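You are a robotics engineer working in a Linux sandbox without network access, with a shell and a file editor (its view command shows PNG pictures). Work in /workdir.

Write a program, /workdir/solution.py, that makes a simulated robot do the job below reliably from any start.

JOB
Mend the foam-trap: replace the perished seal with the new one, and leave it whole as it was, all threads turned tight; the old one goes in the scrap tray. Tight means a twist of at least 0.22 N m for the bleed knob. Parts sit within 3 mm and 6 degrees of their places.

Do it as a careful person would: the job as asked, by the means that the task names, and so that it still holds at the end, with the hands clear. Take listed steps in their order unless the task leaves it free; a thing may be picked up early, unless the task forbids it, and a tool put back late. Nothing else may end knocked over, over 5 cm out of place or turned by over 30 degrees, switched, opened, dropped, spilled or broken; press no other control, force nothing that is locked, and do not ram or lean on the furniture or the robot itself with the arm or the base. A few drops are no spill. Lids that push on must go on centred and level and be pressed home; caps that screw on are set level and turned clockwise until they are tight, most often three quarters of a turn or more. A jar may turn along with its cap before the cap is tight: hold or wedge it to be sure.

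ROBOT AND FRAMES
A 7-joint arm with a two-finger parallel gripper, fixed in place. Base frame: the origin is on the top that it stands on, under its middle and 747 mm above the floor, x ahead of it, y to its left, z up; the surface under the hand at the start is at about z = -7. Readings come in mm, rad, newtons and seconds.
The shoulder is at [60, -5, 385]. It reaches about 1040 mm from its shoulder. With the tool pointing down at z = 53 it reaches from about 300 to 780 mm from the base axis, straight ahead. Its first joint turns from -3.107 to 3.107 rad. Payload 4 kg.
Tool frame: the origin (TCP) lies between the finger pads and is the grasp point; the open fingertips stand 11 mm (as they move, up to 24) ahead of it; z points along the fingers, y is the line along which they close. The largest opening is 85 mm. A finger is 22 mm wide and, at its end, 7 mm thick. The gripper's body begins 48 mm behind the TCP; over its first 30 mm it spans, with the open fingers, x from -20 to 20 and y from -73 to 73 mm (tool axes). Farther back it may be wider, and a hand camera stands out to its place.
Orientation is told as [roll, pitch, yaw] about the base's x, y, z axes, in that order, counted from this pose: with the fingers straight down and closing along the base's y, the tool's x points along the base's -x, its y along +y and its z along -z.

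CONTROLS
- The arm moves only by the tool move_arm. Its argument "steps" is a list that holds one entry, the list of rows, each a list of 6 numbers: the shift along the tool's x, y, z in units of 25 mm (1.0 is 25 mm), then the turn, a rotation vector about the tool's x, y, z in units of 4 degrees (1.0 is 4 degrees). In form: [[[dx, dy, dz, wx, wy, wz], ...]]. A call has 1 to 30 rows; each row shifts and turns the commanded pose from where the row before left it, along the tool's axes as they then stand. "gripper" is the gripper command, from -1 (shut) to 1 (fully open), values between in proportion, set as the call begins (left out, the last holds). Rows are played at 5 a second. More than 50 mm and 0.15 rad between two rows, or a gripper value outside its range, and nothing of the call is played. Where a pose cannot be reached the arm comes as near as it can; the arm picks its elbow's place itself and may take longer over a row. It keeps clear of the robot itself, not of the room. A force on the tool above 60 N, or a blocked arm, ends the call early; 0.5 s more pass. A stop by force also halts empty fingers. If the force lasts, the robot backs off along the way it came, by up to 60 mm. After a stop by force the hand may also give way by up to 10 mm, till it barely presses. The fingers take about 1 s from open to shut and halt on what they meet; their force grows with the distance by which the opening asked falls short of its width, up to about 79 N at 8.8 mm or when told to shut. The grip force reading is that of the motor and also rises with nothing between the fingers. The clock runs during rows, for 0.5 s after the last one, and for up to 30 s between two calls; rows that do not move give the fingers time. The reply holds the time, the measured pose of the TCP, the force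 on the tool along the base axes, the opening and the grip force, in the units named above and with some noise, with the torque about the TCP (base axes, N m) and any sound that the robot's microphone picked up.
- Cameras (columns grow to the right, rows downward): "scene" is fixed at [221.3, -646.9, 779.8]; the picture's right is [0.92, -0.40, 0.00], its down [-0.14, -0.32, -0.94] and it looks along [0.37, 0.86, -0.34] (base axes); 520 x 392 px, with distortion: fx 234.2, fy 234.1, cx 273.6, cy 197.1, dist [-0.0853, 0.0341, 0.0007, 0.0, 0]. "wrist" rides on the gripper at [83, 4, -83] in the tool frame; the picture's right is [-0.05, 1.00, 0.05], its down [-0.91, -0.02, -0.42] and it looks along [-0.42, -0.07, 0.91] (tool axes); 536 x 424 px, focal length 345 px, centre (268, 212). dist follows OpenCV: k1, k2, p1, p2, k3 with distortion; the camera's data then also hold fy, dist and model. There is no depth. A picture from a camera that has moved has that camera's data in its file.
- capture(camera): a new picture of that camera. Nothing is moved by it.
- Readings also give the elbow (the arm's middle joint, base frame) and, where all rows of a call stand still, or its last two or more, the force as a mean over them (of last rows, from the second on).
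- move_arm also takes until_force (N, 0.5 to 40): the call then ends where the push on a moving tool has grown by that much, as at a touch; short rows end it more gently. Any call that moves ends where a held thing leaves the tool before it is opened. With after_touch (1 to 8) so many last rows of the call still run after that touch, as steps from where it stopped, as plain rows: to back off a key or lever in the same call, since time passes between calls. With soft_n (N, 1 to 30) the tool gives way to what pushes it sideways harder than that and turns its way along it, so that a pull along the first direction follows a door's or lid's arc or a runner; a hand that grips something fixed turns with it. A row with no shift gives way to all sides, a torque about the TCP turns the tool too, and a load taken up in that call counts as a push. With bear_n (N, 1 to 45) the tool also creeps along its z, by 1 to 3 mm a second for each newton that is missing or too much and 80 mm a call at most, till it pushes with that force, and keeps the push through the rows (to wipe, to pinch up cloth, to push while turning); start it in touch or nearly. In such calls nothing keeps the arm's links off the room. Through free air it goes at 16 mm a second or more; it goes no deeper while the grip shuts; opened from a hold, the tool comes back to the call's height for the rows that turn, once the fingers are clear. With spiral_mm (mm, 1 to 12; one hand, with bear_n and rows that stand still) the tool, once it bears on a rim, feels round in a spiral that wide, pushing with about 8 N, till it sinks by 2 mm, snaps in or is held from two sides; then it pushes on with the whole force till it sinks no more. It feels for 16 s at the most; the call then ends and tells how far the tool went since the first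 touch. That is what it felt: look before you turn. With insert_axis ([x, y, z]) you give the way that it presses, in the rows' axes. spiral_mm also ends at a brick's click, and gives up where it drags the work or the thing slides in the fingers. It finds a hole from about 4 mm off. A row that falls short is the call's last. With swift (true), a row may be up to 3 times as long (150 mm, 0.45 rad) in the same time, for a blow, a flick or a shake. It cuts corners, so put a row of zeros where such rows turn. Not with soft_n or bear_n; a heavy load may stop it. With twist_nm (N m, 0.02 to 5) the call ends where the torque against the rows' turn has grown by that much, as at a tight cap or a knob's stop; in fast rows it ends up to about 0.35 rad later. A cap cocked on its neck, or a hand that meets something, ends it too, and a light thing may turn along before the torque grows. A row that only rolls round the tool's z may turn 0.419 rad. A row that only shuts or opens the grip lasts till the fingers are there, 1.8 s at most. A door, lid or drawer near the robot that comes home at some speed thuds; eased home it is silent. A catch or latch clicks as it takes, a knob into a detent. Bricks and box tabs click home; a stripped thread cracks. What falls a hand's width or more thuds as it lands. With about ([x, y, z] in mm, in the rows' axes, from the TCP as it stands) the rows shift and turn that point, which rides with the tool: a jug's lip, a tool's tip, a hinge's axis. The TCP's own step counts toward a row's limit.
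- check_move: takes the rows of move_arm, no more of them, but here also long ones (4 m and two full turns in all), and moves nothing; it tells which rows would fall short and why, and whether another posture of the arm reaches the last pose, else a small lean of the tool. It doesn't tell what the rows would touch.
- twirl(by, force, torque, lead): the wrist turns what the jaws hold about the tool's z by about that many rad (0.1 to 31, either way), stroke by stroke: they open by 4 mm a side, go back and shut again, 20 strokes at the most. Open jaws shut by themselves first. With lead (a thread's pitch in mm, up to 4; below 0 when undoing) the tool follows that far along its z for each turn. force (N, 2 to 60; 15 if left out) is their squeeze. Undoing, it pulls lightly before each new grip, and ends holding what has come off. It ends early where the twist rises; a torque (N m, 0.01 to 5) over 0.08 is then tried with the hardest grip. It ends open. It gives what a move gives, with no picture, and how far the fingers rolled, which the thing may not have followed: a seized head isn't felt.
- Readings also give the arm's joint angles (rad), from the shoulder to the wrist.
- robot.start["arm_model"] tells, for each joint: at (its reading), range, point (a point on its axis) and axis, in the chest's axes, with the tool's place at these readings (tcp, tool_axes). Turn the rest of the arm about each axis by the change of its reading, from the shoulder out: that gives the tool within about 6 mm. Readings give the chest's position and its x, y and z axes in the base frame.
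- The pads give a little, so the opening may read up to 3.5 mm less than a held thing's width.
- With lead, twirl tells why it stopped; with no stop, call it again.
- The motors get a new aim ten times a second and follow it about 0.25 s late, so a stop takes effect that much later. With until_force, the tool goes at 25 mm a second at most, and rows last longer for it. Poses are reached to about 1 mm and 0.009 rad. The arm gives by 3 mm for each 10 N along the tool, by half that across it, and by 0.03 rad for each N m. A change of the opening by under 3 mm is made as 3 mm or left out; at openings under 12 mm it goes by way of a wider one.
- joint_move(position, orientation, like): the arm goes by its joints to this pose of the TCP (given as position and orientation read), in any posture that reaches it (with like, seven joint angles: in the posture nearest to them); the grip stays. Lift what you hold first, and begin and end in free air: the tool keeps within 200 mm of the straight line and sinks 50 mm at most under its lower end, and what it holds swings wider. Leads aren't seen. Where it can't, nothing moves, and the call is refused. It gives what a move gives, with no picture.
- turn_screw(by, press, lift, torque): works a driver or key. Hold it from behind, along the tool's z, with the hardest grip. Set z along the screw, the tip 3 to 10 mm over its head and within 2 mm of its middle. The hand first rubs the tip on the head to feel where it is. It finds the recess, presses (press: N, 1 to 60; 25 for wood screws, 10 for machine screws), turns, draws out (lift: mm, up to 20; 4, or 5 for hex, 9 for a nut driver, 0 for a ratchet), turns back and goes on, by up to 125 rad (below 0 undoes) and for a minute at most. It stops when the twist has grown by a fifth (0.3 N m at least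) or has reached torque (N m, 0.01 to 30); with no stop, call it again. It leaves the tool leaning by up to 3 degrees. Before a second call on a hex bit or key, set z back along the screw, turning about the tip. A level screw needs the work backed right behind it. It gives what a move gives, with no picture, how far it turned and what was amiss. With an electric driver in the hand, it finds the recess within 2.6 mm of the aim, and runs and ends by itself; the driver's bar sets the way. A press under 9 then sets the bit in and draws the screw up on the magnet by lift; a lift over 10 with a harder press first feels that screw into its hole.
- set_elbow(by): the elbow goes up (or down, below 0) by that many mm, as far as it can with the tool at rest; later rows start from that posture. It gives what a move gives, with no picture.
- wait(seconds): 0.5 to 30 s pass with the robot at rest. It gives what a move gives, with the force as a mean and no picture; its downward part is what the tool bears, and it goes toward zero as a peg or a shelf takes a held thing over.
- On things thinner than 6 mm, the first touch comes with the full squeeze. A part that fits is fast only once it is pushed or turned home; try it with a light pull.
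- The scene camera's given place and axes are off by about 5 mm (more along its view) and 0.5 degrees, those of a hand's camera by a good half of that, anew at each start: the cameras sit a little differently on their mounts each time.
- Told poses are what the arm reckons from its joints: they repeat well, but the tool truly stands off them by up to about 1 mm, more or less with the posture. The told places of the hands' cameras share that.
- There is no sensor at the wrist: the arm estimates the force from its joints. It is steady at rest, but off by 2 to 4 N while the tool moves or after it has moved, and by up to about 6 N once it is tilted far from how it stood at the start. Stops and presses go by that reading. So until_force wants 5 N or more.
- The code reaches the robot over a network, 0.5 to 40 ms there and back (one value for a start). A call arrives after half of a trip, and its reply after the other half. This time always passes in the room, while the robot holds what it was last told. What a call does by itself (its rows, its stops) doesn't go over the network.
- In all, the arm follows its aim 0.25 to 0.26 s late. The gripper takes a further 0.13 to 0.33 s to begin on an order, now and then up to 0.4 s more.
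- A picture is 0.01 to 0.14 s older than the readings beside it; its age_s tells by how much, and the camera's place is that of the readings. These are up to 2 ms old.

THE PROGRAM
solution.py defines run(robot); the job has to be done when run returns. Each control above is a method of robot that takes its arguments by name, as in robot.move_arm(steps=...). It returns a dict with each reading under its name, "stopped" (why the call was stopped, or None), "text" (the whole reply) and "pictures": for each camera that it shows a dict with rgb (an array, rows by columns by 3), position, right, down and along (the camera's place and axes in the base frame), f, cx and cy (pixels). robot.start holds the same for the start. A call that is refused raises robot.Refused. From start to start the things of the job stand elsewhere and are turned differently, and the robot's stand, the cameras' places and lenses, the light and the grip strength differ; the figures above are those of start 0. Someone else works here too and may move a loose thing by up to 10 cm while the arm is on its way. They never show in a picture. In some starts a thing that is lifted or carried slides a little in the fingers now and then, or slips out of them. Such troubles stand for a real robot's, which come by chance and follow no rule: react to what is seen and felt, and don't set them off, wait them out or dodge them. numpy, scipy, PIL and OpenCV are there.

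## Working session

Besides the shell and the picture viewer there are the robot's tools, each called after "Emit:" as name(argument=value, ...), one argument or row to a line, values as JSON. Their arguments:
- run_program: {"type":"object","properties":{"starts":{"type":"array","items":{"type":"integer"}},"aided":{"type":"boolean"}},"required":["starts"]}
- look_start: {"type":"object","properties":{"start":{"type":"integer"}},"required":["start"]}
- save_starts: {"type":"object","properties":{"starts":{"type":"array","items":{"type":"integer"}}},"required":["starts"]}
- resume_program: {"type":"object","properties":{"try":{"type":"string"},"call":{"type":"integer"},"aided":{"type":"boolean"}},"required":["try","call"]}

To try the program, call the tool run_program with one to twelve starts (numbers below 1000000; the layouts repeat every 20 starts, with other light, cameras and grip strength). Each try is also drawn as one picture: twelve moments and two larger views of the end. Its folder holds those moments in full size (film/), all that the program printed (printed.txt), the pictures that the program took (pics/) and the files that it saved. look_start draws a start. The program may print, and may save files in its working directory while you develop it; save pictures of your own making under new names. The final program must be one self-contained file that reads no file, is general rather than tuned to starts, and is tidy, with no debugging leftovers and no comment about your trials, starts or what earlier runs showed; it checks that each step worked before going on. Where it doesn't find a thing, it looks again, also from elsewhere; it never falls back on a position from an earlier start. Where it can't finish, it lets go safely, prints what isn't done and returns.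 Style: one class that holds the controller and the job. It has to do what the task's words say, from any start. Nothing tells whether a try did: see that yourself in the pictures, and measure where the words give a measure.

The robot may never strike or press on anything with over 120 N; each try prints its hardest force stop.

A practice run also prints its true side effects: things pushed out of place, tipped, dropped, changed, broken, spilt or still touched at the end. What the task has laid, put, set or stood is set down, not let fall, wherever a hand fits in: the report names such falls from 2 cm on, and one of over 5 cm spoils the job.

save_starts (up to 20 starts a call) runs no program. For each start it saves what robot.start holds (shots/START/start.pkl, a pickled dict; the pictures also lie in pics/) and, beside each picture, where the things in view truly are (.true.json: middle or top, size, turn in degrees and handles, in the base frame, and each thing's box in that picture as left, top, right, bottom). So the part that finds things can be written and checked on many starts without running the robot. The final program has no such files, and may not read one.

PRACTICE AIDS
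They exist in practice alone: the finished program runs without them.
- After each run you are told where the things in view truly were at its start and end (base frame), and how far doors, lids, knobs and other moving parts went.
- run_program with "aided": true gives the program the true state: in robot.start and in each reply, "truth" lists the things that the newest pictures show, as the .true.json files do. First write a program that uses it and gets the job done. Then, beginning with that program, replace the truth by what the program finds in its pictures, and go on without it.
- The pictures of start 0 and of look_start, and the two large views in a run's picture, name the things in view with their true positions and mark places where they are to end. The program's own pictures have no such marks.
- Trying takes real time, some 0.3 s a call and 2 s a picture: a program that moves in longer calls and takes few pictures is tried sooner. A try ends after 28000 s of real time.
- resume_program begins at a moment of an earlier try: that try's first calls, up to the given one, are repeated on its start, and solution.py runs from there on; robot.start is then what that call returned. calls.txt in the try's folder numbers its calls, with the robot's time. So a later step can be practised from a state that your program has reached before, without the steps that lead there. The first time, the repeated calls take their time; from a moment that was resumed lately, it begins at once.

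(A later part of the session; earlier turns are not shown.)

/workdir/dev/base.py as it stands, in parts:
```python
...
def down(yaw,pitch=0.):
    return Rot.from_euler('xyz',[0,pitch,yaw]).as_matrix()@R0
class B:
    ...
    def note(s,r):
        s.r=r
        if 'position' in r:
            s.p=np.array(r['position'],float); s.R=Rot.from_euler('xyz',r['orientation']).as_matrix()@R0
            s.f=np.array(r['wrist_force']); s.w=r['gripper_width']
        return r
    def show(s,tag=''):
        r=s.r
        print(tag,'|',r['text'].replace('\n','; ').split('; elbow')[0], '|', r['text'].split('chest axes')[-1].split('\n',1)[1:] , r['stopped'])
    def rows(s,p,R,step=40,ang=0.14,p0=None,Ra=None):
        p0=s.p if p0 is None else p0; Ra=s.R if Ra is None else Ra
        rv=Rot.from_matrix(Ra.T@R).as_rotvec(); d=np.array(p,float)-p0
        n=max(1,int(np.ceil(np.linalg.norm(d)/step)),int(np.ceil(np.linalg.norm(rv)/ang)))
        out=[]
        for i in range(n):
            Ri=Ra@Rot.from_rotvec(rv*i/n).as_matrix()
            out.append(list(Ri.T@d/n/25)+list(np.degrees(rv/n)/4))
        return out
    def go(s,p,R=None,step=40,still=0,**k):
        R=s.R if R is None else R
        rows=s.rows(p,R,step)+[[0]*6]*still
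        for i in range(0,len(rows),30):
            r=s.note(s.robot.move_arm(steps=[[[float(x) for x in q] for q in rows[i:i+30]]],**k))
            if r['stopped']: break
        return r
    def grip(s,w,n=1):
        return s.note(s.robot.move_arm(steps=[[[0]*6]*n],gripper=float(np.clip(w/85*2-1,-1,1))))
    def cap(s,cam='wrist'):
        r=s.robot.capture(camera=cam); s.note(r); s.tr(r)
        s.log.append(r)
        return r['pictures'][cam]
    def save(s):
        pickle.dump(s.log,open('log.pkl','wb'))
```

```bash
cd /workdir; ls -R runs/002_start19; cat runs/002_start19/printed.txt | cut -c1-1500 | head -14; cat runs/002_start19/calls.txt | cut -c1-250
```

```text
runs/002_start19:
calls.txt
film
film.png
log.pkl
pics
printed.txt
solution.py

runs/002_start19/film:
00_0s.png
01_0s.png
02_5s.png
03_5s.png
04_5s.png
05_11s.png
06_11s.png
07_16s.png
08_16s.png
09_16s.png
10_18s.png
11_18s.png

runs/002_start19/pics:
000_scene.json
000_scene.png
000_wrist.json
000_wrist.png
003_wrist.json
003_wrist.png
005_wrist.json
005_wrist.png
007_wrist.json
007_wrist.png
011_wrist.json
011_wrist.png
013_wrist.json
013_wrist.png
017_wrist.json
017_wrist.png
024_wrist.json
024_wrist.png
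026_wrist.json
026_wrist.png
027_scene.json
027_scene.png
029_wrist.json
029_wrist.png
[{'name': 'seal', 'centre': [562.0, 9.0, 4.0], 'size': [34.0, 34.0, 12.0], 'yaw': 43.0, 'tilt': 0, 'foot_top_z': [-2.0, 10.0]}, {'name': 'float', 'centre': [584.0, 176.0, 89.0], 'size': [36.0, 36.0, 42.0], 'yaw': -134.0, 'tilt': 0, 'foot_top_z': [68.0, 110.0]}, {'name': 'sight tube', 'centre': [584.0, 176.0, 103.0], 'size': [51.0, 51.0, 110.0], 'yaw': -134.0, 'tilt': 0, 'foot_top_z': [48.0, 158.0]}, {'name': 'top plate', 'centre': [584.0, 176.0, 161.0], 'size': [56.0, 56.0, 18.0], 'yaw': -134.0, 'tilt': 0, 'foot_top_z': [152.0, 170.0]}, {'name': 'bleed knob', 'centre': [584.0, 176.0, 181.0], 'size': [32.0, 32.0, 22.0], 'yaw': -134.0, 'tilt': 0, 'foot_top_z': [170.0, 192.0]}, {'name': 'perished seal', 'centre': [584.0, 176.0, 62.0], 'size': [34.0, 34.0, 12.0], 'yaw': -134.0, 'tilt': 0, 'foot_top_z': [56.0, 68.0]}, {'name': 'scrap tray', 'top': [410.0, 89.0, 2.0], 'size': [120.0, 90.0], 'yaw': -139.0}, {'name': 'scrap tray', 'centre': [410.0, 89.0, 11.0], 'size': [130.0, 100.0, 25.0], 'yaw': -139.0, 'tilt': 0, 'foot_top_z': [-2.0, 23.0]}]
['Refused', 'start']
a | t: 2.4; position: [597.6, 221.8, 395.1]; orientation: [0.003, 0.002, -0.44]; wrist_force: [-0.2, -0.6, -1.7]; moment: [0.27, -0.13, -0.06]; gripper_width: 85.1; finger_force: 0.0; joint angles: [3.06, -0.997, 1.67, 0.93, 1.042, 1.827, 1.813] | [] None
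dict_keys(['stopped', 'text', 't', 'position', 'orientation', 'wrist_force', 'moment', 'gripper_width', 'finger_force', 'joint angles', 'elbow', 'out of reach, approached as far as the arm can', "joints allow a turn about the tool's z of", 'chest position', 'chest axes', 'truth', 'pictures']) dict_keys([])
b | t: 3.1; position: [598.9, 221.6, 395.0]; orientation: [0.004, 0.002, -0.448]; wrist_force: [-2.0, -0.9, -1.1]; moment: [0.28, -0.37, -0.03]; gripper_width: 85.1; finger_force: 0.0; joint angles: [3.061, -0.998, 1.674, 0.925, 1.044, 1.829, 1.808] | [] None
dict_keys(['stopped', 'text', 'taken', 'truth', 'pictures']) taken
b | t: 3.9; position: [599.8, 222.0, 394.8]; orientation: [0.004, 0.002, -0.448]; wrist_force: [-2.4, -1.2, -1.4]; moment: [0.33, -0.42, -0.02]; gripper_width: 85.1; finger_force: 0.0; joint angles: [3.065, -0.998, 1.676, 0.92, 1.044, 1.829, 1.812] | [] None
b | t: 4.6; position: [601.0, 222.0, 394.7]; orientation: [0.007, -0.01, -0.449]; wrist_force: [-0.7, -1.1, -0.3]; moment: [0.3, -0.19, 0.04]; gripper_width: 85.1; finger_force: 0.1; joint angles: [3.06, -1.028, 1.597, 0.932, 1.115, 1.855, 1.784] | [] None
b | t: 6.1; position: [603.1, 222.1, 393.8]; orientation: [0.008, -0.011, -0.458]; wrist_force: [-1.0, 0.4, 0.4]; moment: [0.06, -0.13, -0.05]; gripper_width: 85.1; finger_force: 0.0; joint angles: [3.063, -1.03, 1.602, 0.923, 1.117, 1.855, 1.78] | [] None
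b | t: 6.9; position: [605.1, 222.6, 392.0]; orientation: [0.012, -0.012, -0.463]; wrist_force: [-0.6, -0.5, 0.0]; moment: [0.23, -0.1, -0.04]; gripper_width: 85.1; finger_force: 0.2; joint angles: [3.06, -1.031, 1.602, 0.929, 1.119, 1.845, 1.775] | [] None
c | t: 8.9; position: [584.5, 175.7, 330.7]; orientation: [0.001, -0.005, -0.773]; wrist_force: [0.2, 1.9, -0.6]; moment: [-0.18, -0.03, -0.08]; gripper_width: 85.1; finger_force: 0.0; joint angles: [2.873, -1.072, 1.597, 1.236, 1.093, 1.705, 1.375] | [] None
c | t: 10.2; position: [584.0, 176.5, 220.9]; orientation: [0.002, 0.005, -0.763]; wrist_force: [-1.3, -0.8, 0.4]; moment: [0.23, -0.22, -0.02]; gripper_width: 85.1; finger_force: 0.1; joint angles: [2.845, -1.216, 1.677, 1.403, 1.197, 1.529, 1.3] | [] None
zero | t: 10.9; position: [583.9, 176.6, 221.1]; orientation: [0.002, 0.005, -0.763]; wrist_force: [-1.3, -0.8, 0.3]; mean force: [-1.33, -0.77, 0.43]; moment: [0.21, -0.22, -0.02]; gripper_width: 85.1; finger_force: 0.1; joint angles: [2.843, -1.215, 1.677, 1.403, 1.197, 1.527, 1.299] | [] None
zero | t: 11.7; position: [583.9, 176.6, 221.0]; orientation: [0.002, 0.005, -0.763]; wrist_force: [-1.2, -0.7, 0.5]; mean force: [-1.34, -0.76, 0.45]; moment: [0.2, -0.22, -0.02]; gripper_width: 85.1; finger_force: 0.1; joint angles: [2.843, -1.215, 1.677, 1.403, 1.197, 1.529, 1.3] | [] None
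1 2.4 s move_arm
2 3.1 s move_arm
3 3.2 s capture
4 3.9 s move_arm
5 3.9 s capture
6 4.6 s move_arm
7 4.7 s capture
8 5.4 s move_arm
9 6.1 s move_arm
10 6.2 s capture
11 6.9 s move_arm
12 6.9 s capture
13 7.7 s move_arm
14 8.9 s move_arm
15 10.2 s move_arm
16 10.2 s capture
17 10.9 s move_arm
18 11.7 s move_arm
19 12.4 s move_arm
20 13.1 s move_arm
21 14.7 s move_arm
22 14.7 s capture
23 15.5 s move_arm
24 15.5 s capture
25 15.5 s capture
26 16.3 s move_arm
27 16.3 s capture
28 17.6 s move_arm
```

View /workdir/runs/002_start19/film.png

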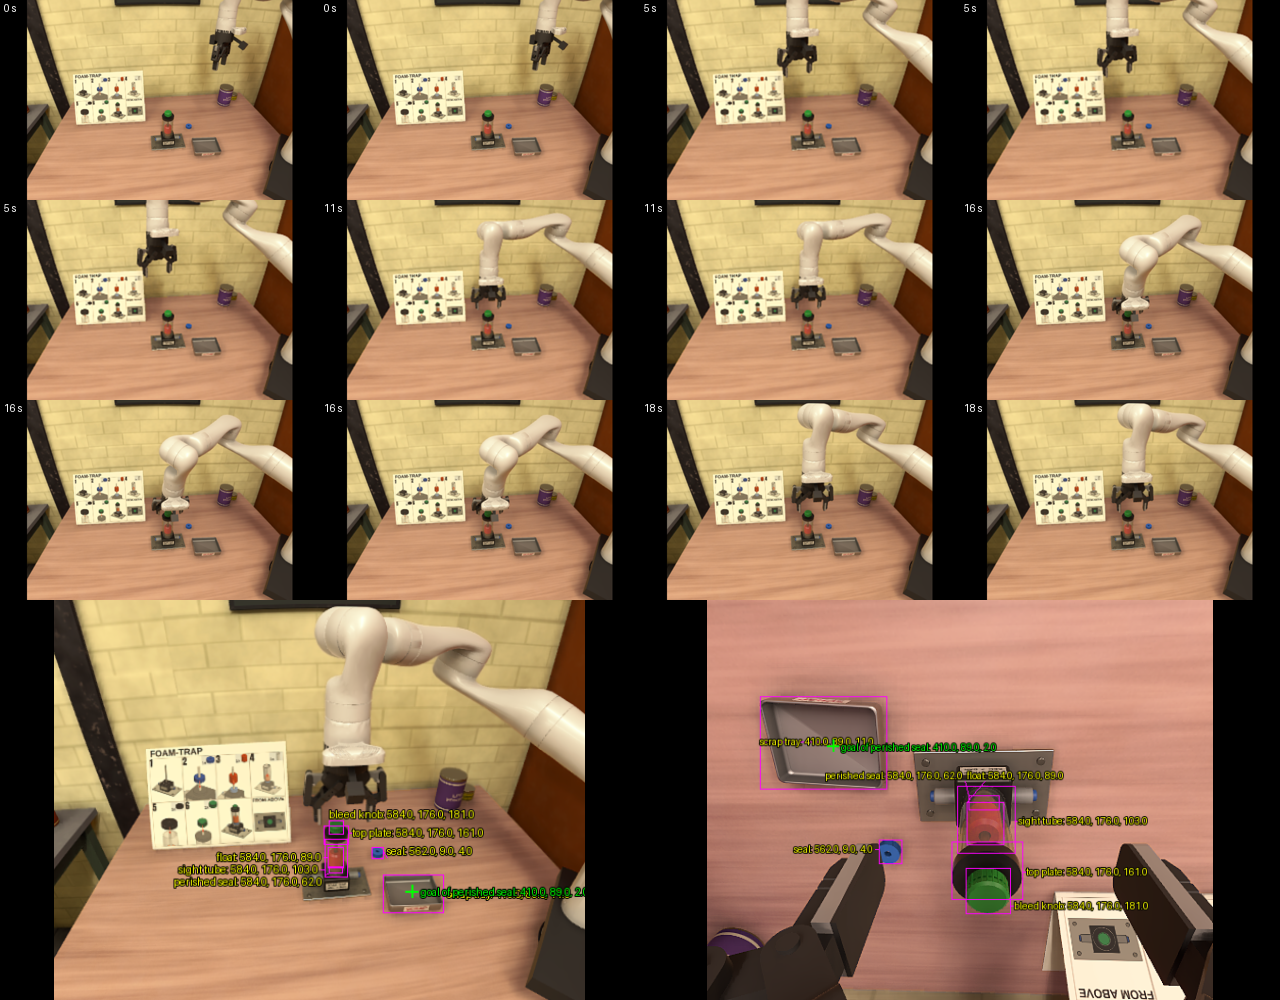

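```bash
cd /workdir; cat > dev/tile.py <<'E'
import sys,cv2,numpy as np,glob
# usage: tile.py out cols scale files...
out,cols,sc=sys.argv[1],int(sys.argv[2]),float(sys.argv[3])
ims=[]
for f in sys.argv[4:]:
    im=cv2.resize(cv2.imread(f),(int(536*sc),int(424*sc)),interpolation=cv2.INTER_CUBIC if sc>=1 else cv2.INTER_AREA)
    cv2.putText(im,f.replace('runs/','').replace('/pics','').replace('.png',''),(5,15),0,0.45,(255,255,255),1)
    ims.append(im)
while len(ims)%cols: ims.append(ims[0]*0)
cv2.imwrite(out,np.vstack([np.hstack(ims[i:i+cols]) for i in range(0,len(ims),cols)]))
E
python dev/tile.py dev/t.png 2 1.7 runs/002_start19/pics/0{17,24,26,29}_wrist.png
```

```text
(no output)
```

View /workdir/dev/t.png

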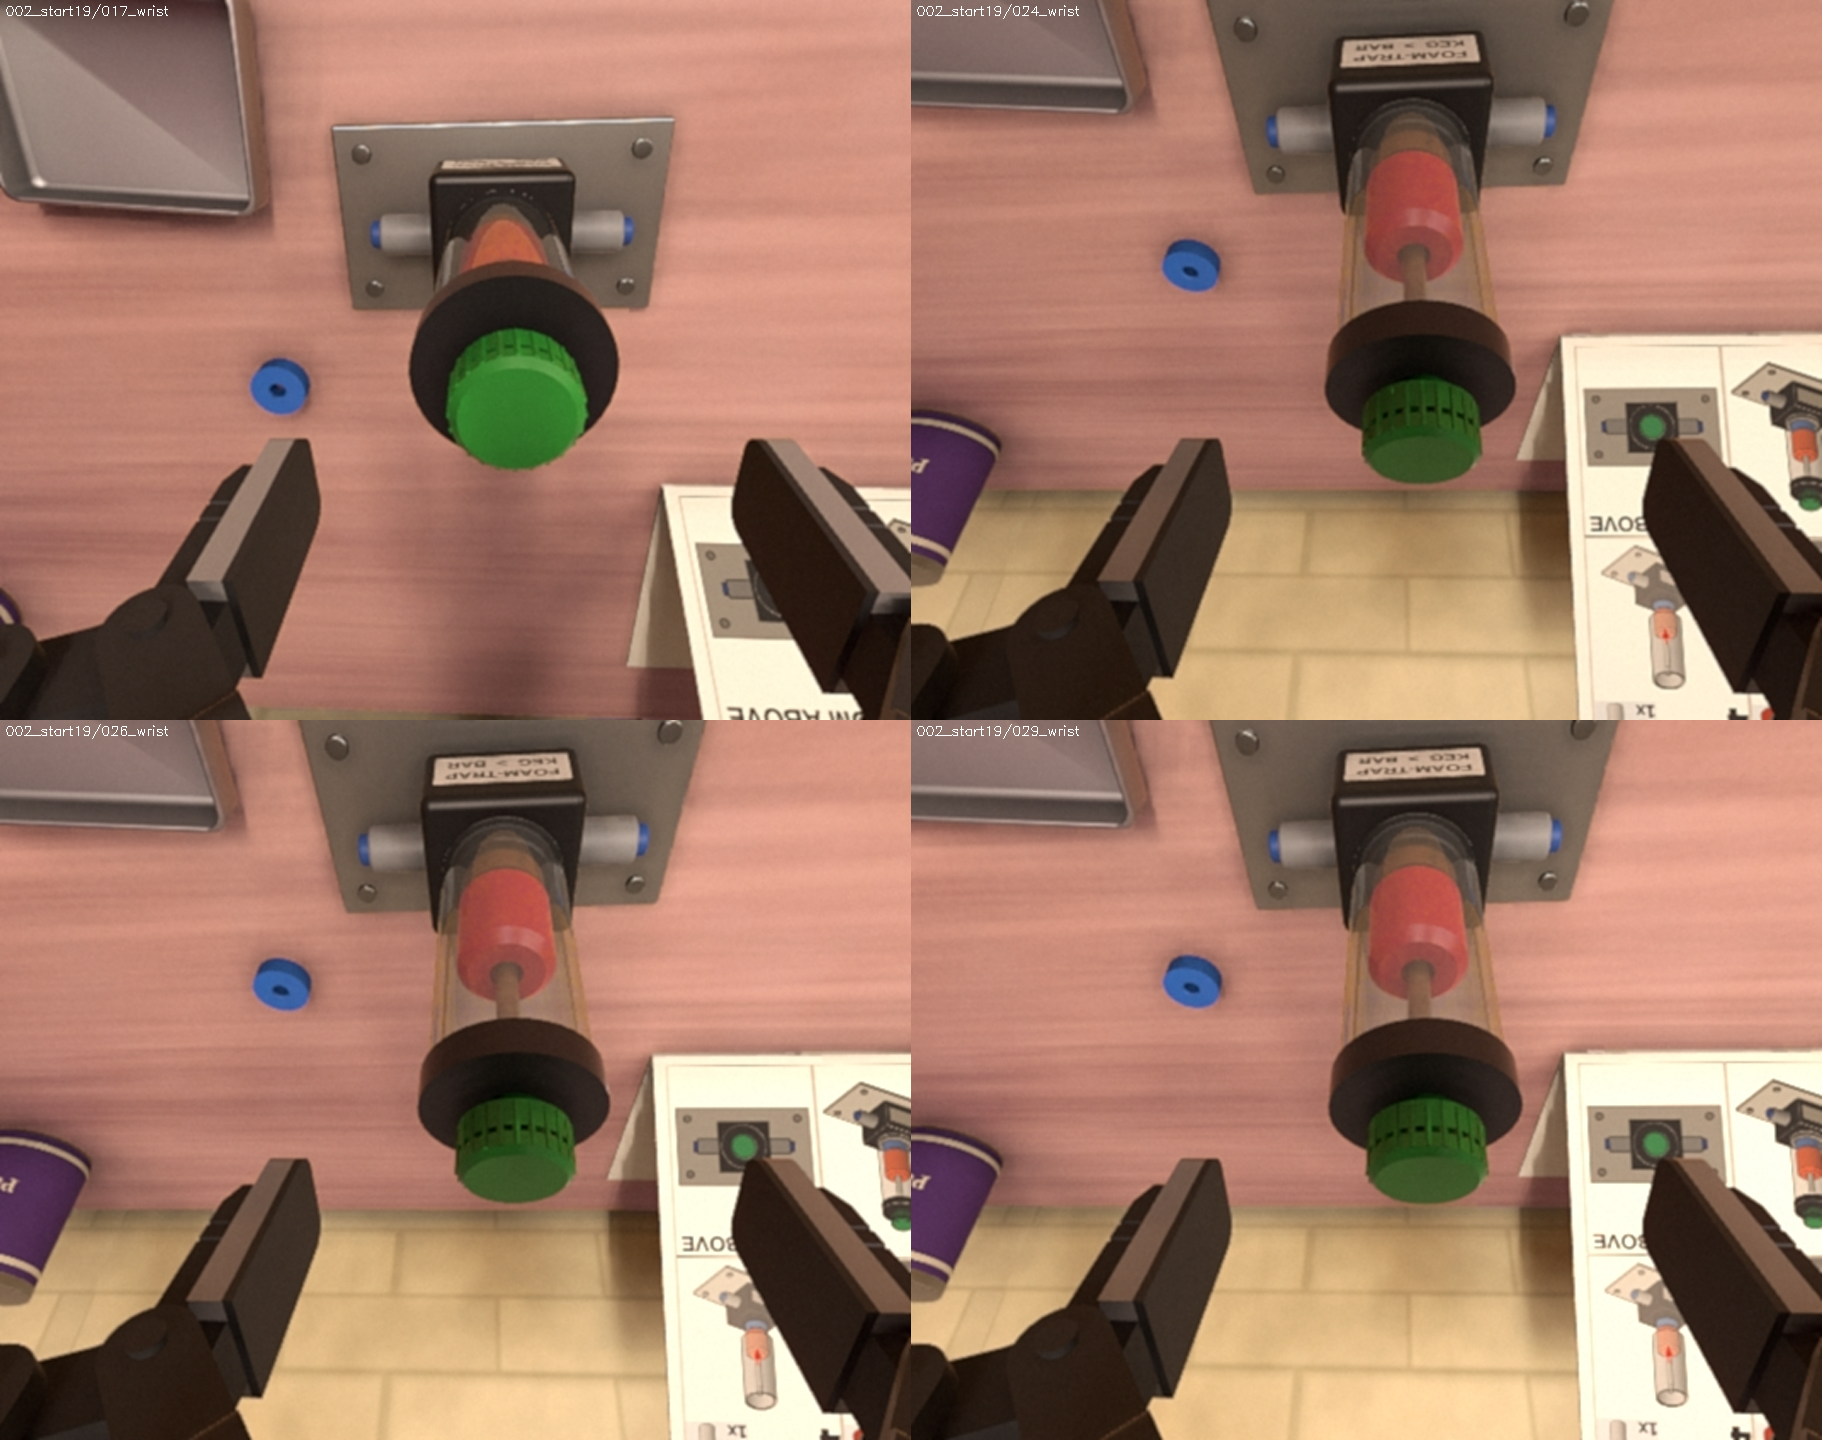

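```bash
cd /workdir; cat dev/base.py > solution.py; cat >> solution.py <<'E'
def wrap(a): return (a+np.pi)%(2*np.pi)-np.pi
def run(robot):
    b=B(robot)
    yaw=np.radians(-44)
    p=[450,100,420]
    az=np.arctan2(p[1],p[0]-60)
    try:
        b.note(robot.joint_move(position=p,orientation=[0,0,float(yaw)],like=[float(az),0.3,0,1.4,0,1.4,float(wrap(np.pi+yaw-az))])); b.show('jm')
    except robot.Refused as e:
        print('refused',e)
    b.go([700,400,380],down(yaw)); b.show('a')
    b.go([790,420,330],down(yaw,-0.5)); b.show('b'); b.cap()
    b.go([860,450,250],down(yaw,-0.6)); b.show('b'); b.cap()
    b.go([770,320,300],down(yaw,-0.5)); b.show('b'); b.cap()
    b.go([780,340,200],down(yaw,-0.5)); b.show('b'); b.cap()
    b.go([850,370,250],down(yaw+0.5,-0.6)); b.show('b'); b.cap()
    b.go([850,370,150],down(yaw+0.5,-0.6)); b.show('b'); b.cap()
    b.go([700,340,350],down(yaw,0))
    sc=robot.start['pictures']['scene']
    a=np.array(sc['along']); 
    yaw=np.arctan2(a[1],a[0])-np.pi/2
    h=a*[1,1,0]; h/=np.linalg.norm(h)
    c=sc['position']+a*330
    print(c,yaw)
    b.go(c-[0,0,90],down(yaw)); b.show('g'); b.cap('scene')
    y=a; z=np.array(sc['down']); R=np.array([np.cross(y,z),y,z]).T
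    R=Rot.from_matrix(R).as_matrix()
    b.go(c+z*90,R); b.show('g'); b.cap('scene')
    b.grip(34); b.show('g'); b.cap('scene'); b.cap()
    b.go(c+z*90,R@Rot.from_rotvec([0,0,np.pi/2]).as_matrix()); b.show('g'); b.cap('scene')
    b.go(c+z*90,R@Rot.from_rotvec([0,0,0]).as_matrix())
    b.go(c+z*90,R@Rot.from_rotvec([0,0,-np.pi/2]).as_matrix()); b.show('g'); b.cap('scene')
    b.save()
E
```

```text
(no output)
```

Emit:
run_program(
  starts=[19],
  aided=true,
)

```text
start 19: the program ran to its end; ended at 39 s after 27 calls; force stops 0; side effects: none; picture: runs/003_start19/film.png
truly, at the start (base frame, mm): seal middle [562.0, 9.0, 4.0], turned 43.0 degrees; float middle [584.0, 176.0, 89.0], turned -134.0 degrees; sight tube middle [584.0, 176.0, 103.0], turned -134.0 degrees; top plate middle [584.0, 176.0, 161.0], turned -134.0 degrees; bleed knob middle [584.0, 176.0, 181.0], turned -134.0 degrees; perished seal middle [584.0, 176.0, 62.0], turned -134.0 degrees; scrap tray top [410.0, 89.0, 2.0], turned -139.0 degrees; scrap tray middle [410.0, 89.0, 11.0], turned -139.0 degrees
truly, at the end (base frame, mm): float middle [584.0, 176.0, 89.0], turned -134.0 degrees; sight tube middle [584.0, 176.0, 103.0], turned -134.0 degrees; perished seal middle [584.0, 176.0, 62.0], turned -134.0 degrees; scrap tray top [410.0, 89.0, 2.0], turned -139.0 degrees
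er_force: 0.0; joint angles: [0.513, 1.124, -0.056, 0.021, 0.065, 1.99, 1.859] | [] None
b | t: 13.3; position: [664.7, 324.1, 370.2]; orientation: [0.011, -0.101, -0.773]; wrist_force: [-0.6, 0.8, -0.9]; moment: [-0.06, -0.21, 0.06]; gripper_width: 85.1; finger_force: 0.2; joint angles: [0.532, 1.15, -0.103, 0.026, 0.204, 1.925, 1.871] | [] None
b | t: 15.7; position: [714.5, 330.6, 294.1]; orientation: [0.014, -0.29, -0.773]; wrist_force: [-0.4, 1.3, -0.3]; moment: [-0.09, -0.22, 0.02]; gripper_width: 85.1; finger_force: 0.1; joint angles: [0.585, 1.271, 0.14, 0.033, 0.147, 1.754, 1.854] | [] None
b | t: 17.2; position: [731.1, 334.9, 287.6]; orientation: [0.028, -0.328, -0.709]; wrist_force: [-2.0, 0.4, -1.4]; moment: [0.18, -0.51, 0.04]; gripper_width: 85.1; finger_force: 0.1; joint angles: [0.588, 1.285, 0.159, 0.035, 0.152, 1.695, 1.913] | [] None
b | t: 20.6; position: [807.2, 357.2, 195.3]; orientation: [0.028, -0.52, -0.422]; wrist_force: [-1.7, 1.0, -1.2]; moment: [-0.1, -0.52, 0.03]; gripper_width: 85.1; finger_force: 0.1; joint angles: [0.604, 1.447, 0.489, 0.023, -0.058, 1.377, 2.112] | [] None
[399.77  434.784 445.705] -2.4456360173002514
g | t: 26.7; position: [399.9, 433.6, 356.7]; orientation: [-0.004, 0.004, -2.451]; wrist_force: [-0.6, 0.4, -0.6]; moment: [-0.07, -0.08, -0.05]; gripper_width: 85.1; finger_force: 0.1; joint angles: [1.349, 0.723, 0.925, 1.185, -0.564, 1.48, 0.18] | [] None
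g | t: 28.3; position: [368.0, 472.8, 369.6]; orientation: [-0.567, -0.003, -2.438]; wrist_force: [0.7, -2.9, 1.1]; moment: [0.38, 0.07, -0.08]; gripper_width: 85.1; finger_force: 0.1; joint angles: [1.072, 0.679, 0.714, 1.292, -0.969, 1.539, 0.41] | [] None
g | t: 29.9; position: [368.4, 472.4, 369.2]; orientation: [-0.567, -0.003, -2.44]; wrist_force: [0.4, -2.4, 1.6]; mean force: [0.45, -2.32, 1.49]; moment: [0.31, -0.01, -0.09]; gripper_width: 33.9; finger_force: 0.0; joint angles: [1.072, 0.679, 0.714, 1.293, -0.969, 1.539, 0.412] | [] None
g | t: 32.9; position: [368.6, 471.2, 370.6]; orientation: [0.005, -0.576, 2.266]; wrist_force: [1.2, -1.4, 0.4]; moment: [0.19, 0.07, 0.03]; gripper_width: 33.9; finger_force: 0.2; joint angles: [1.168, 0.742, 0.946, 1.302, -1.105, 1.653, -1.094] | [] None
g | t: 38.8; position: [369.0, 472.5, 369.3]; orientation: [-0.005, 0.567, -0.876]; wrist_force: [1.0, -1.4, 1.2]; moment: [0.22, 0.03, -0.02]; gripper_width: 33.9; finger_force: 0.0; joint angles: [0.946, 0.637, 0.466, 1.288, -0.838, 1.443, 1.904] | [] None
```

```bash
cd /workdir; head -5 runs/003_start19/printed.txt; ls runs/003_start19/pics/*.png; python dev/tile.py dev/t.png 2 1.7 $(ls runs/003_start19/pics/*scene.png | tail -4);  python dev/tile.py dev/t2.png 2 1.7 $(ls runs/003_start19/pics/*wrist.png | tail -4|head -3) shots/5/pics/000_wrist.png; python -c "
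import cv2; cv2.imwrite('dev/t2.png',cv2.imread('dev/t2.png')[::-1,::-1])"
```

```text
jm | t: 5.7; position: [450.0, 99.6, 419.9]; orientation: [-0.002, -0.002, -0.763]; wrist_force: [-1.1, 0.2, -0.6]; moment: [0.09, -0.17, -0.02]; gripper_width: 85.1; finger_force: 0.0; joint angles: [0.208, 0.229, -0.054, 1.552, 0.016, 1.361, 2.117] | [] None
a | t: 8.5; position: [638.9, 325.5, 390.6]; orientation: [0.002, 0.0, -0.771]; wrist_force: [-2.4, -1.5, -0.6]; moment: [0.29, -0.47, -0.03]; gripper_width: 85.1; finger_force: 0.0; joint angles: [0.508, 1.101, -0.061, 0.065, 0.061, 1.976, 1.857] | [] None
b | t: 9.4; position: [640.6, 325.7, 389.2]; orientation: [0.004, -0.002, -0.771]; wrist_force: [0.1, -0.2, 0.1]; moment: [0.12, -0.1, -0.05]; gripper_width: 85.1; finger_force: 0.0; joint angles: [0.51, 1.122, -0.059, 0.021, 0.059, 1.995, 1.861] | [] None
b | t: 10.3; position: [642.1, 327.0, 388.2]; orientation: [0.005, -0.01, -0.771]; wrist_force: [-1.0, -0.5, 0.3]; moment: [0.21, -0.22, -0.03]; gripper_width: 85.1; finger_force: 0.0; joint angles: [0.513, 1.124, -0.056, 0.021, 0.065, 1.99, 1.859] | [] None
b | t: 13.3; position: [664.7, 324.1, 370.2]; orientation: [0.011, -0.101, -0.773]; wrist_force: [-0.6, 0.8, -0.9]; moment: [-0.06, -0.21, 0.06]; gripper_width: 85.1; finger_force: 0.2; joint angles: [0.532, 1.15, -0.103, 0.026, 0.204, 1.925, 1.871] | [] None
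runs/003_start19/pics/000_scene.png
runs/003_start19/pics/000_wrist.png
runs/003_start19/pics/005_wrist.png
runs/003_start19/pics/007_wrist.png
runs/003_start19/pics/010_wrist.png
runs/003_start19/pics/012_wrist.png
runs/003_start19/pics/014_wrist.png
runs/003_start19/pics/017_wrist.png
runs/003_start19/pics/021_scene.png
runs/003_start19/pics/023_scene.png
runs/003_start19/pics/025_scene.png
runs/003_start19/pics/026_wrist.png
runs/003_start19/pics/028_scene.png
runs/003_start19/pics/032_scene.png
```

View /workdir/dev/t.png

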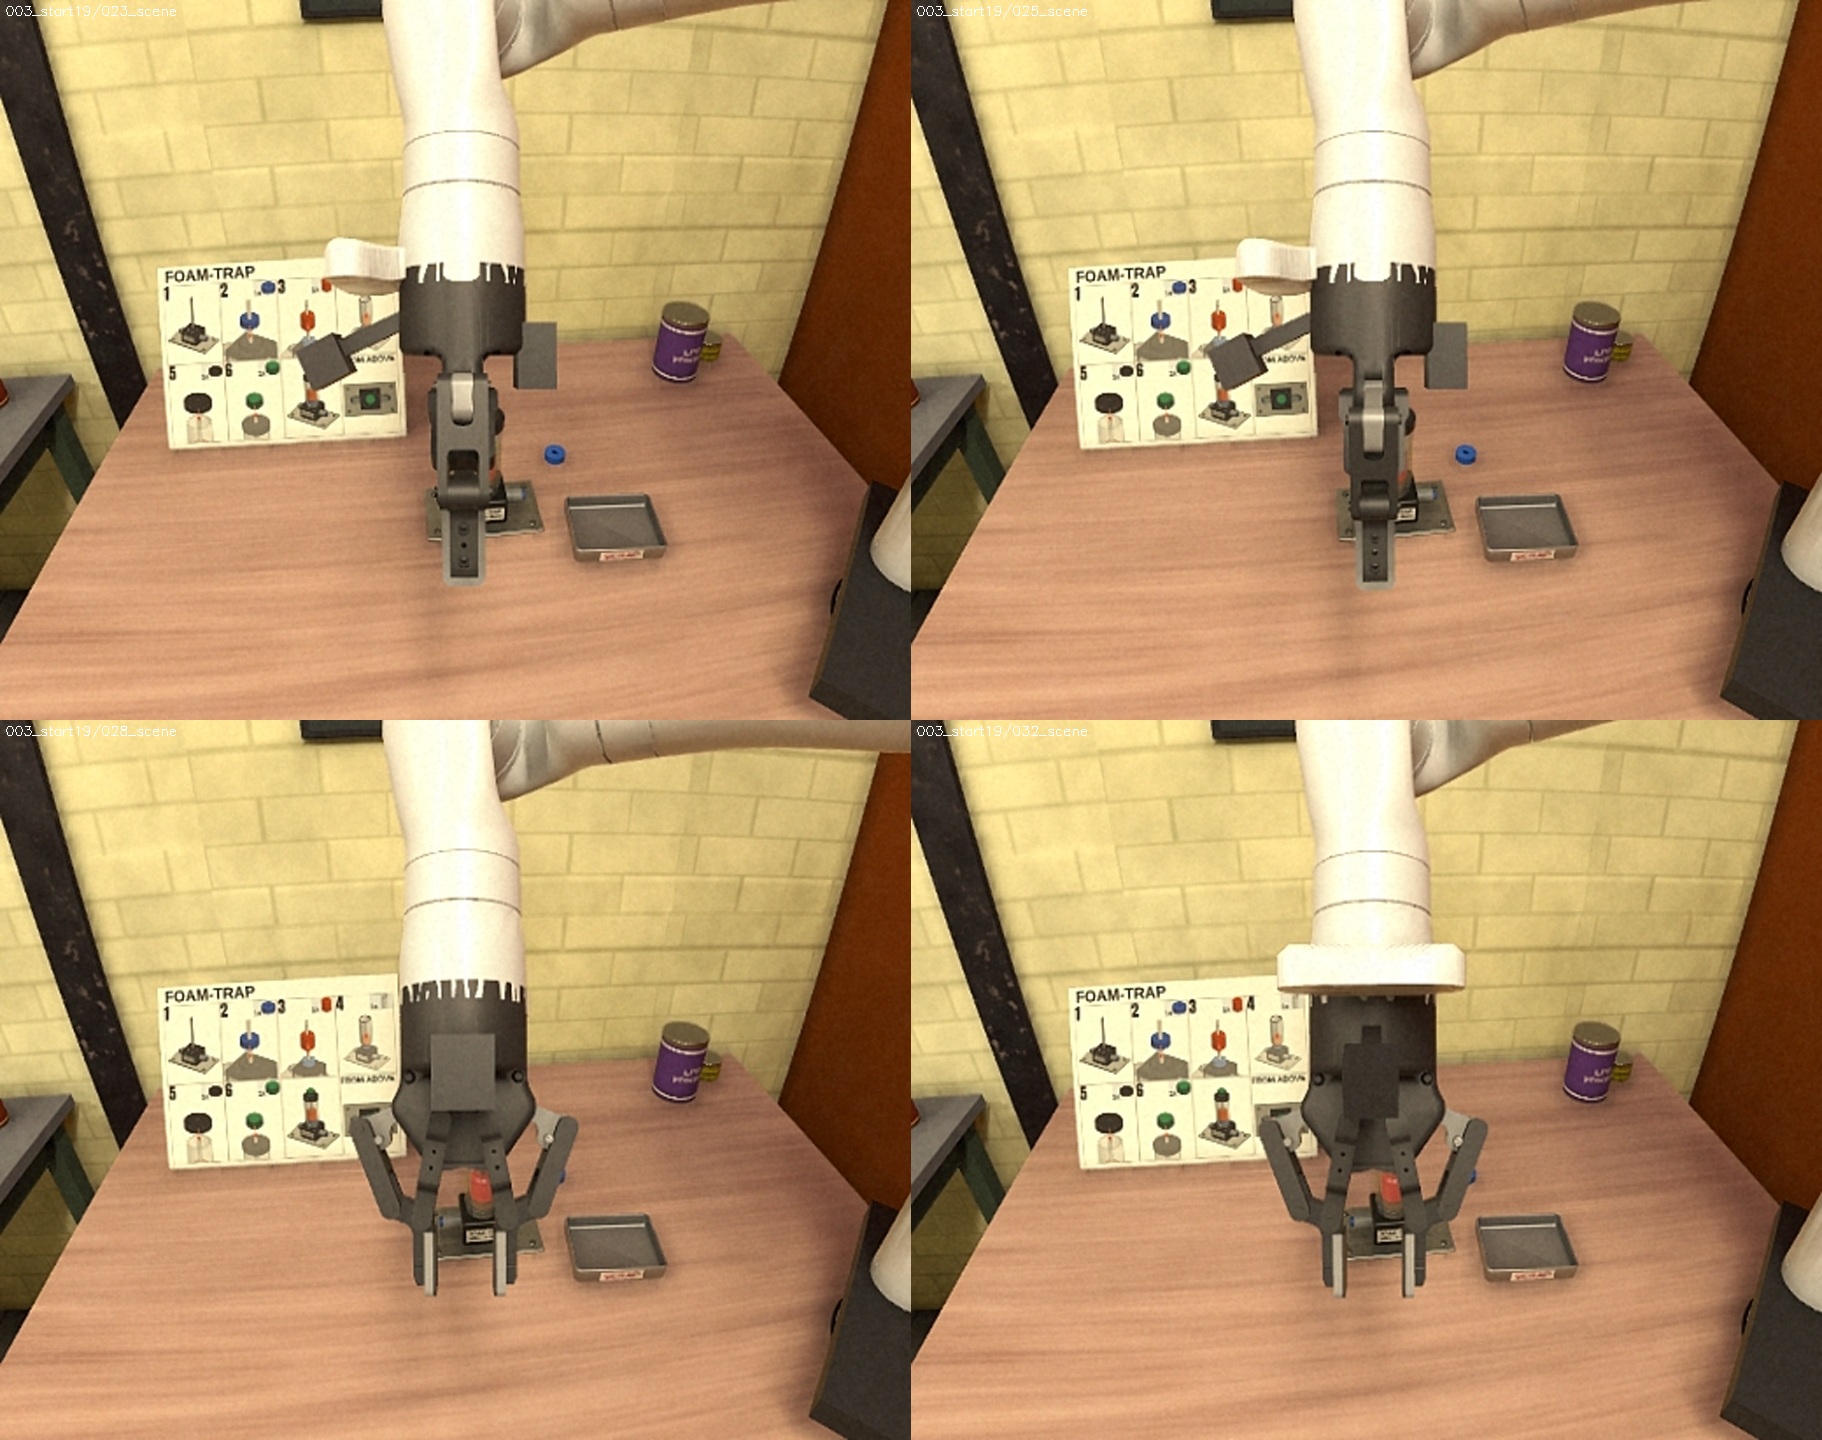

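View /workdir/dev/t2.png

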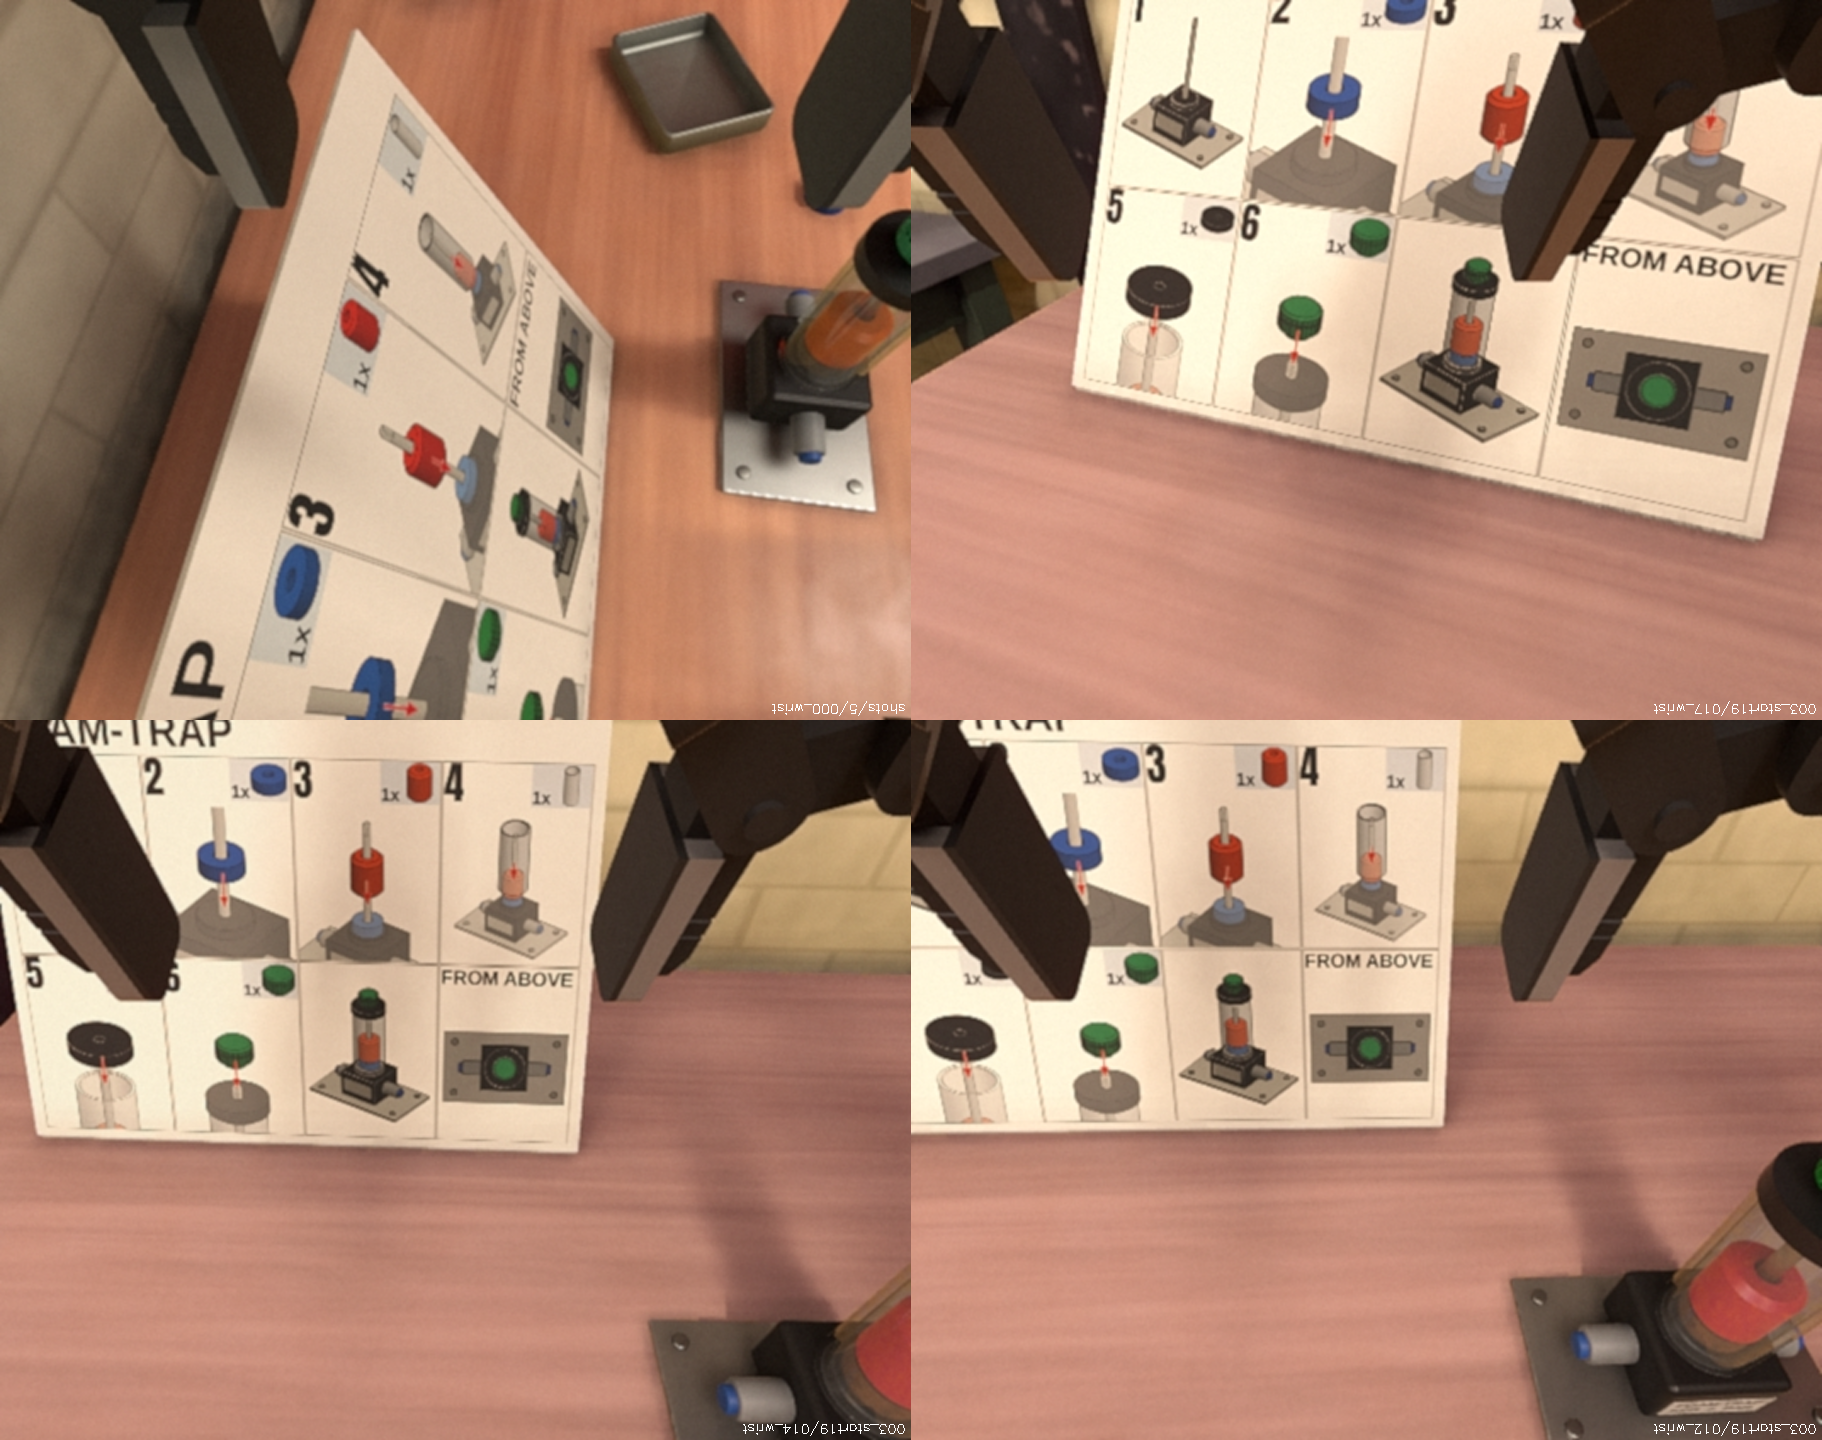

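```bash
cd /workdir; cat > dev/prof.py <<'E'
import cv2,json,numpy as np
from scipy.spatial.transform import Rotation as Rot
R0=np.diag([-1.,1,-1])
f='runs/003_start19/pics/025_scene'
c=json.load(open(f+'.json')); im=cv2.imread(f+'.png')
p=np.array([368.4, 472.4, 369.2]); R=Rot.from_euler('xyz',[-0.567, -0.003, -2.44]).as_matrix()@R0
S=4
xs=np.arange(-120,130,1/S); zs=np.arange(-200,50,1/S)
X,Z=np.meshgrid(xs,zs)
P=p+X[...,None]*R[:,0]+Z[...,None]*R[:,2]
M=np.array([c['right'],c['down'],c['along']])
Q=(P-c['position'])@M.T
K=np.array([[c['f'],0,c['cx']],[0,c['fy'],c['cy']],[0,0,1]])
uv=cv2.projectPoints(Q.reshape(-1,3),np.zeros(3),np.zeros(3),K,np.array(c['dist']))[0].reshape(X.shape+(2,)).astype(np.float32)
o=cv2.remap(im,uv[...,0],uv[...,1],cv2.INTER_CUBIC)
for x in range(-120,130,20):
    cv2.line(o,((x+120)*S,0),((x+120)*S,2000),(255,255,0),1); cv2.putText(o,str(x),((x+120)*S,12),0,0.45,(0,0,0))
for z in range(-200,50,20):
    cv2.line(o,(0,(z+200)*S),(2000,(z+200)*S),(255,255,0),1); cv2.putText(o,str(z),(0,(z+200)*S),0,0.45,(0,0,0))
cv2.imwrite('dev/t.png',o)
print(R.T@(c['position']-p))
E
python dev/prof.py
```

```text
[   0.48022365 -329.77411755  -92.56446822]
```

View /workdir/dev/t.png

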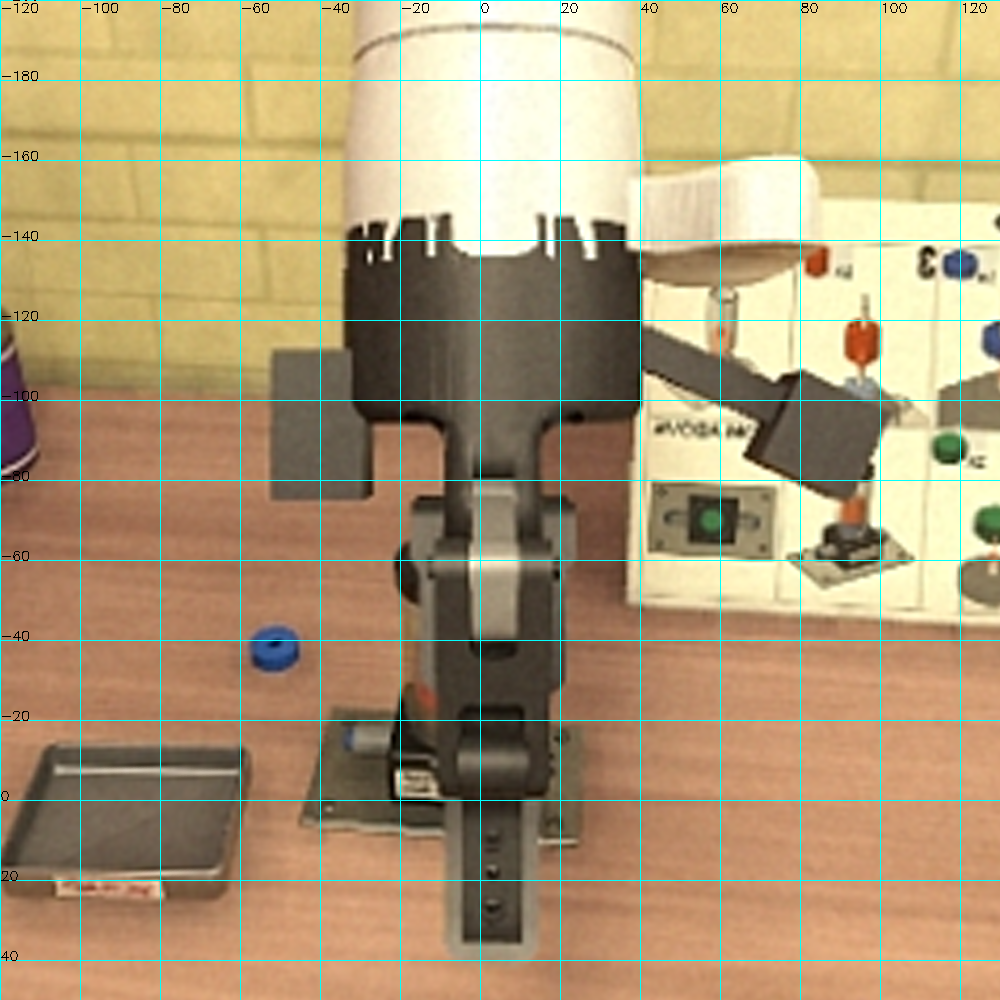

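```bash
cd /workdir; python - <<'E'
s=open('dev/base.py').read()
i=s.index("    def show"); j=s.index("    def rows")
s=s[:i]+'''    def show(s,tag=''):
        r=s.r
        ex={k:v for k,v in r.items() if k not in ('stopped','text','t','position','orientation','wrist_force','moment','gripper_width','finger_force','joint angles','elbow','chest position','chest axes','truth','pictures','mean force')}
        print(tag,r['t'],r['position'],r['orientation'],'F',r['wrist_force'],'M',r['moment'],'w',r['gripper_width'],r['finger_force'],r['stopped'] or '',ex or '')
    def tt(s,*names):
        for n in names:
            t=s.truth[n]; print('   T',n,t['centre'],t['yaw'],t['tilt'])
'''+s[j:]
s+='''
def wrap(a): return (a+np.pi)%(2*np.pi)-np.pi
def att(h,tilt=0.):
    return down(h+np.pi,np.radians(tilt))
def tip(w): return np.sqrt(57.15**2-(w/2-5.5)**2)-32.6
'''
open('dev/base.py','w').write(s)
E
cat dev/base.py > solution.py; cat >> solution.py <<'E'
def run(robot):
    b=B(robot)
    c=np.array(b.truth['top plate']['centre']); z0=c[2]-163; c[2]=z0
    az=np.arctan2(c[1],c[0]-60); Z=np.array([0,0,1.])
    R=att(az)
    p=c+Z*330
    b.note(robot.joint_move(position=list(p),orientation=[0,0,float(wrap(az+np.pi))],like=[float(az),0.3,0,1.4,0,1.4,0])); b.show('jm'); print(b.r['joint angles'])
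    b.cap()
    b.go(c+Z*230,R); b.cap()
    b.grip(50)
    b.go(c+Z*198.5,R,step=15); b.show('at'); b.cap()
    b.grip(29,3); b.show('grip'); b.cap()
    for i in range(6):
        b.note(robot.twirl(by=-6.28,force=30,lead=-2)); b.show('twirl'); 
        w=b.w
        b.cap(); b.tt('bleed knob')
        if w<34: break
    b.go(b.p+Z*30,step=10); b.show('up'); b.cap(); b.tt('bleed knob')
    b.save()
E
```

```text
(no output)
```

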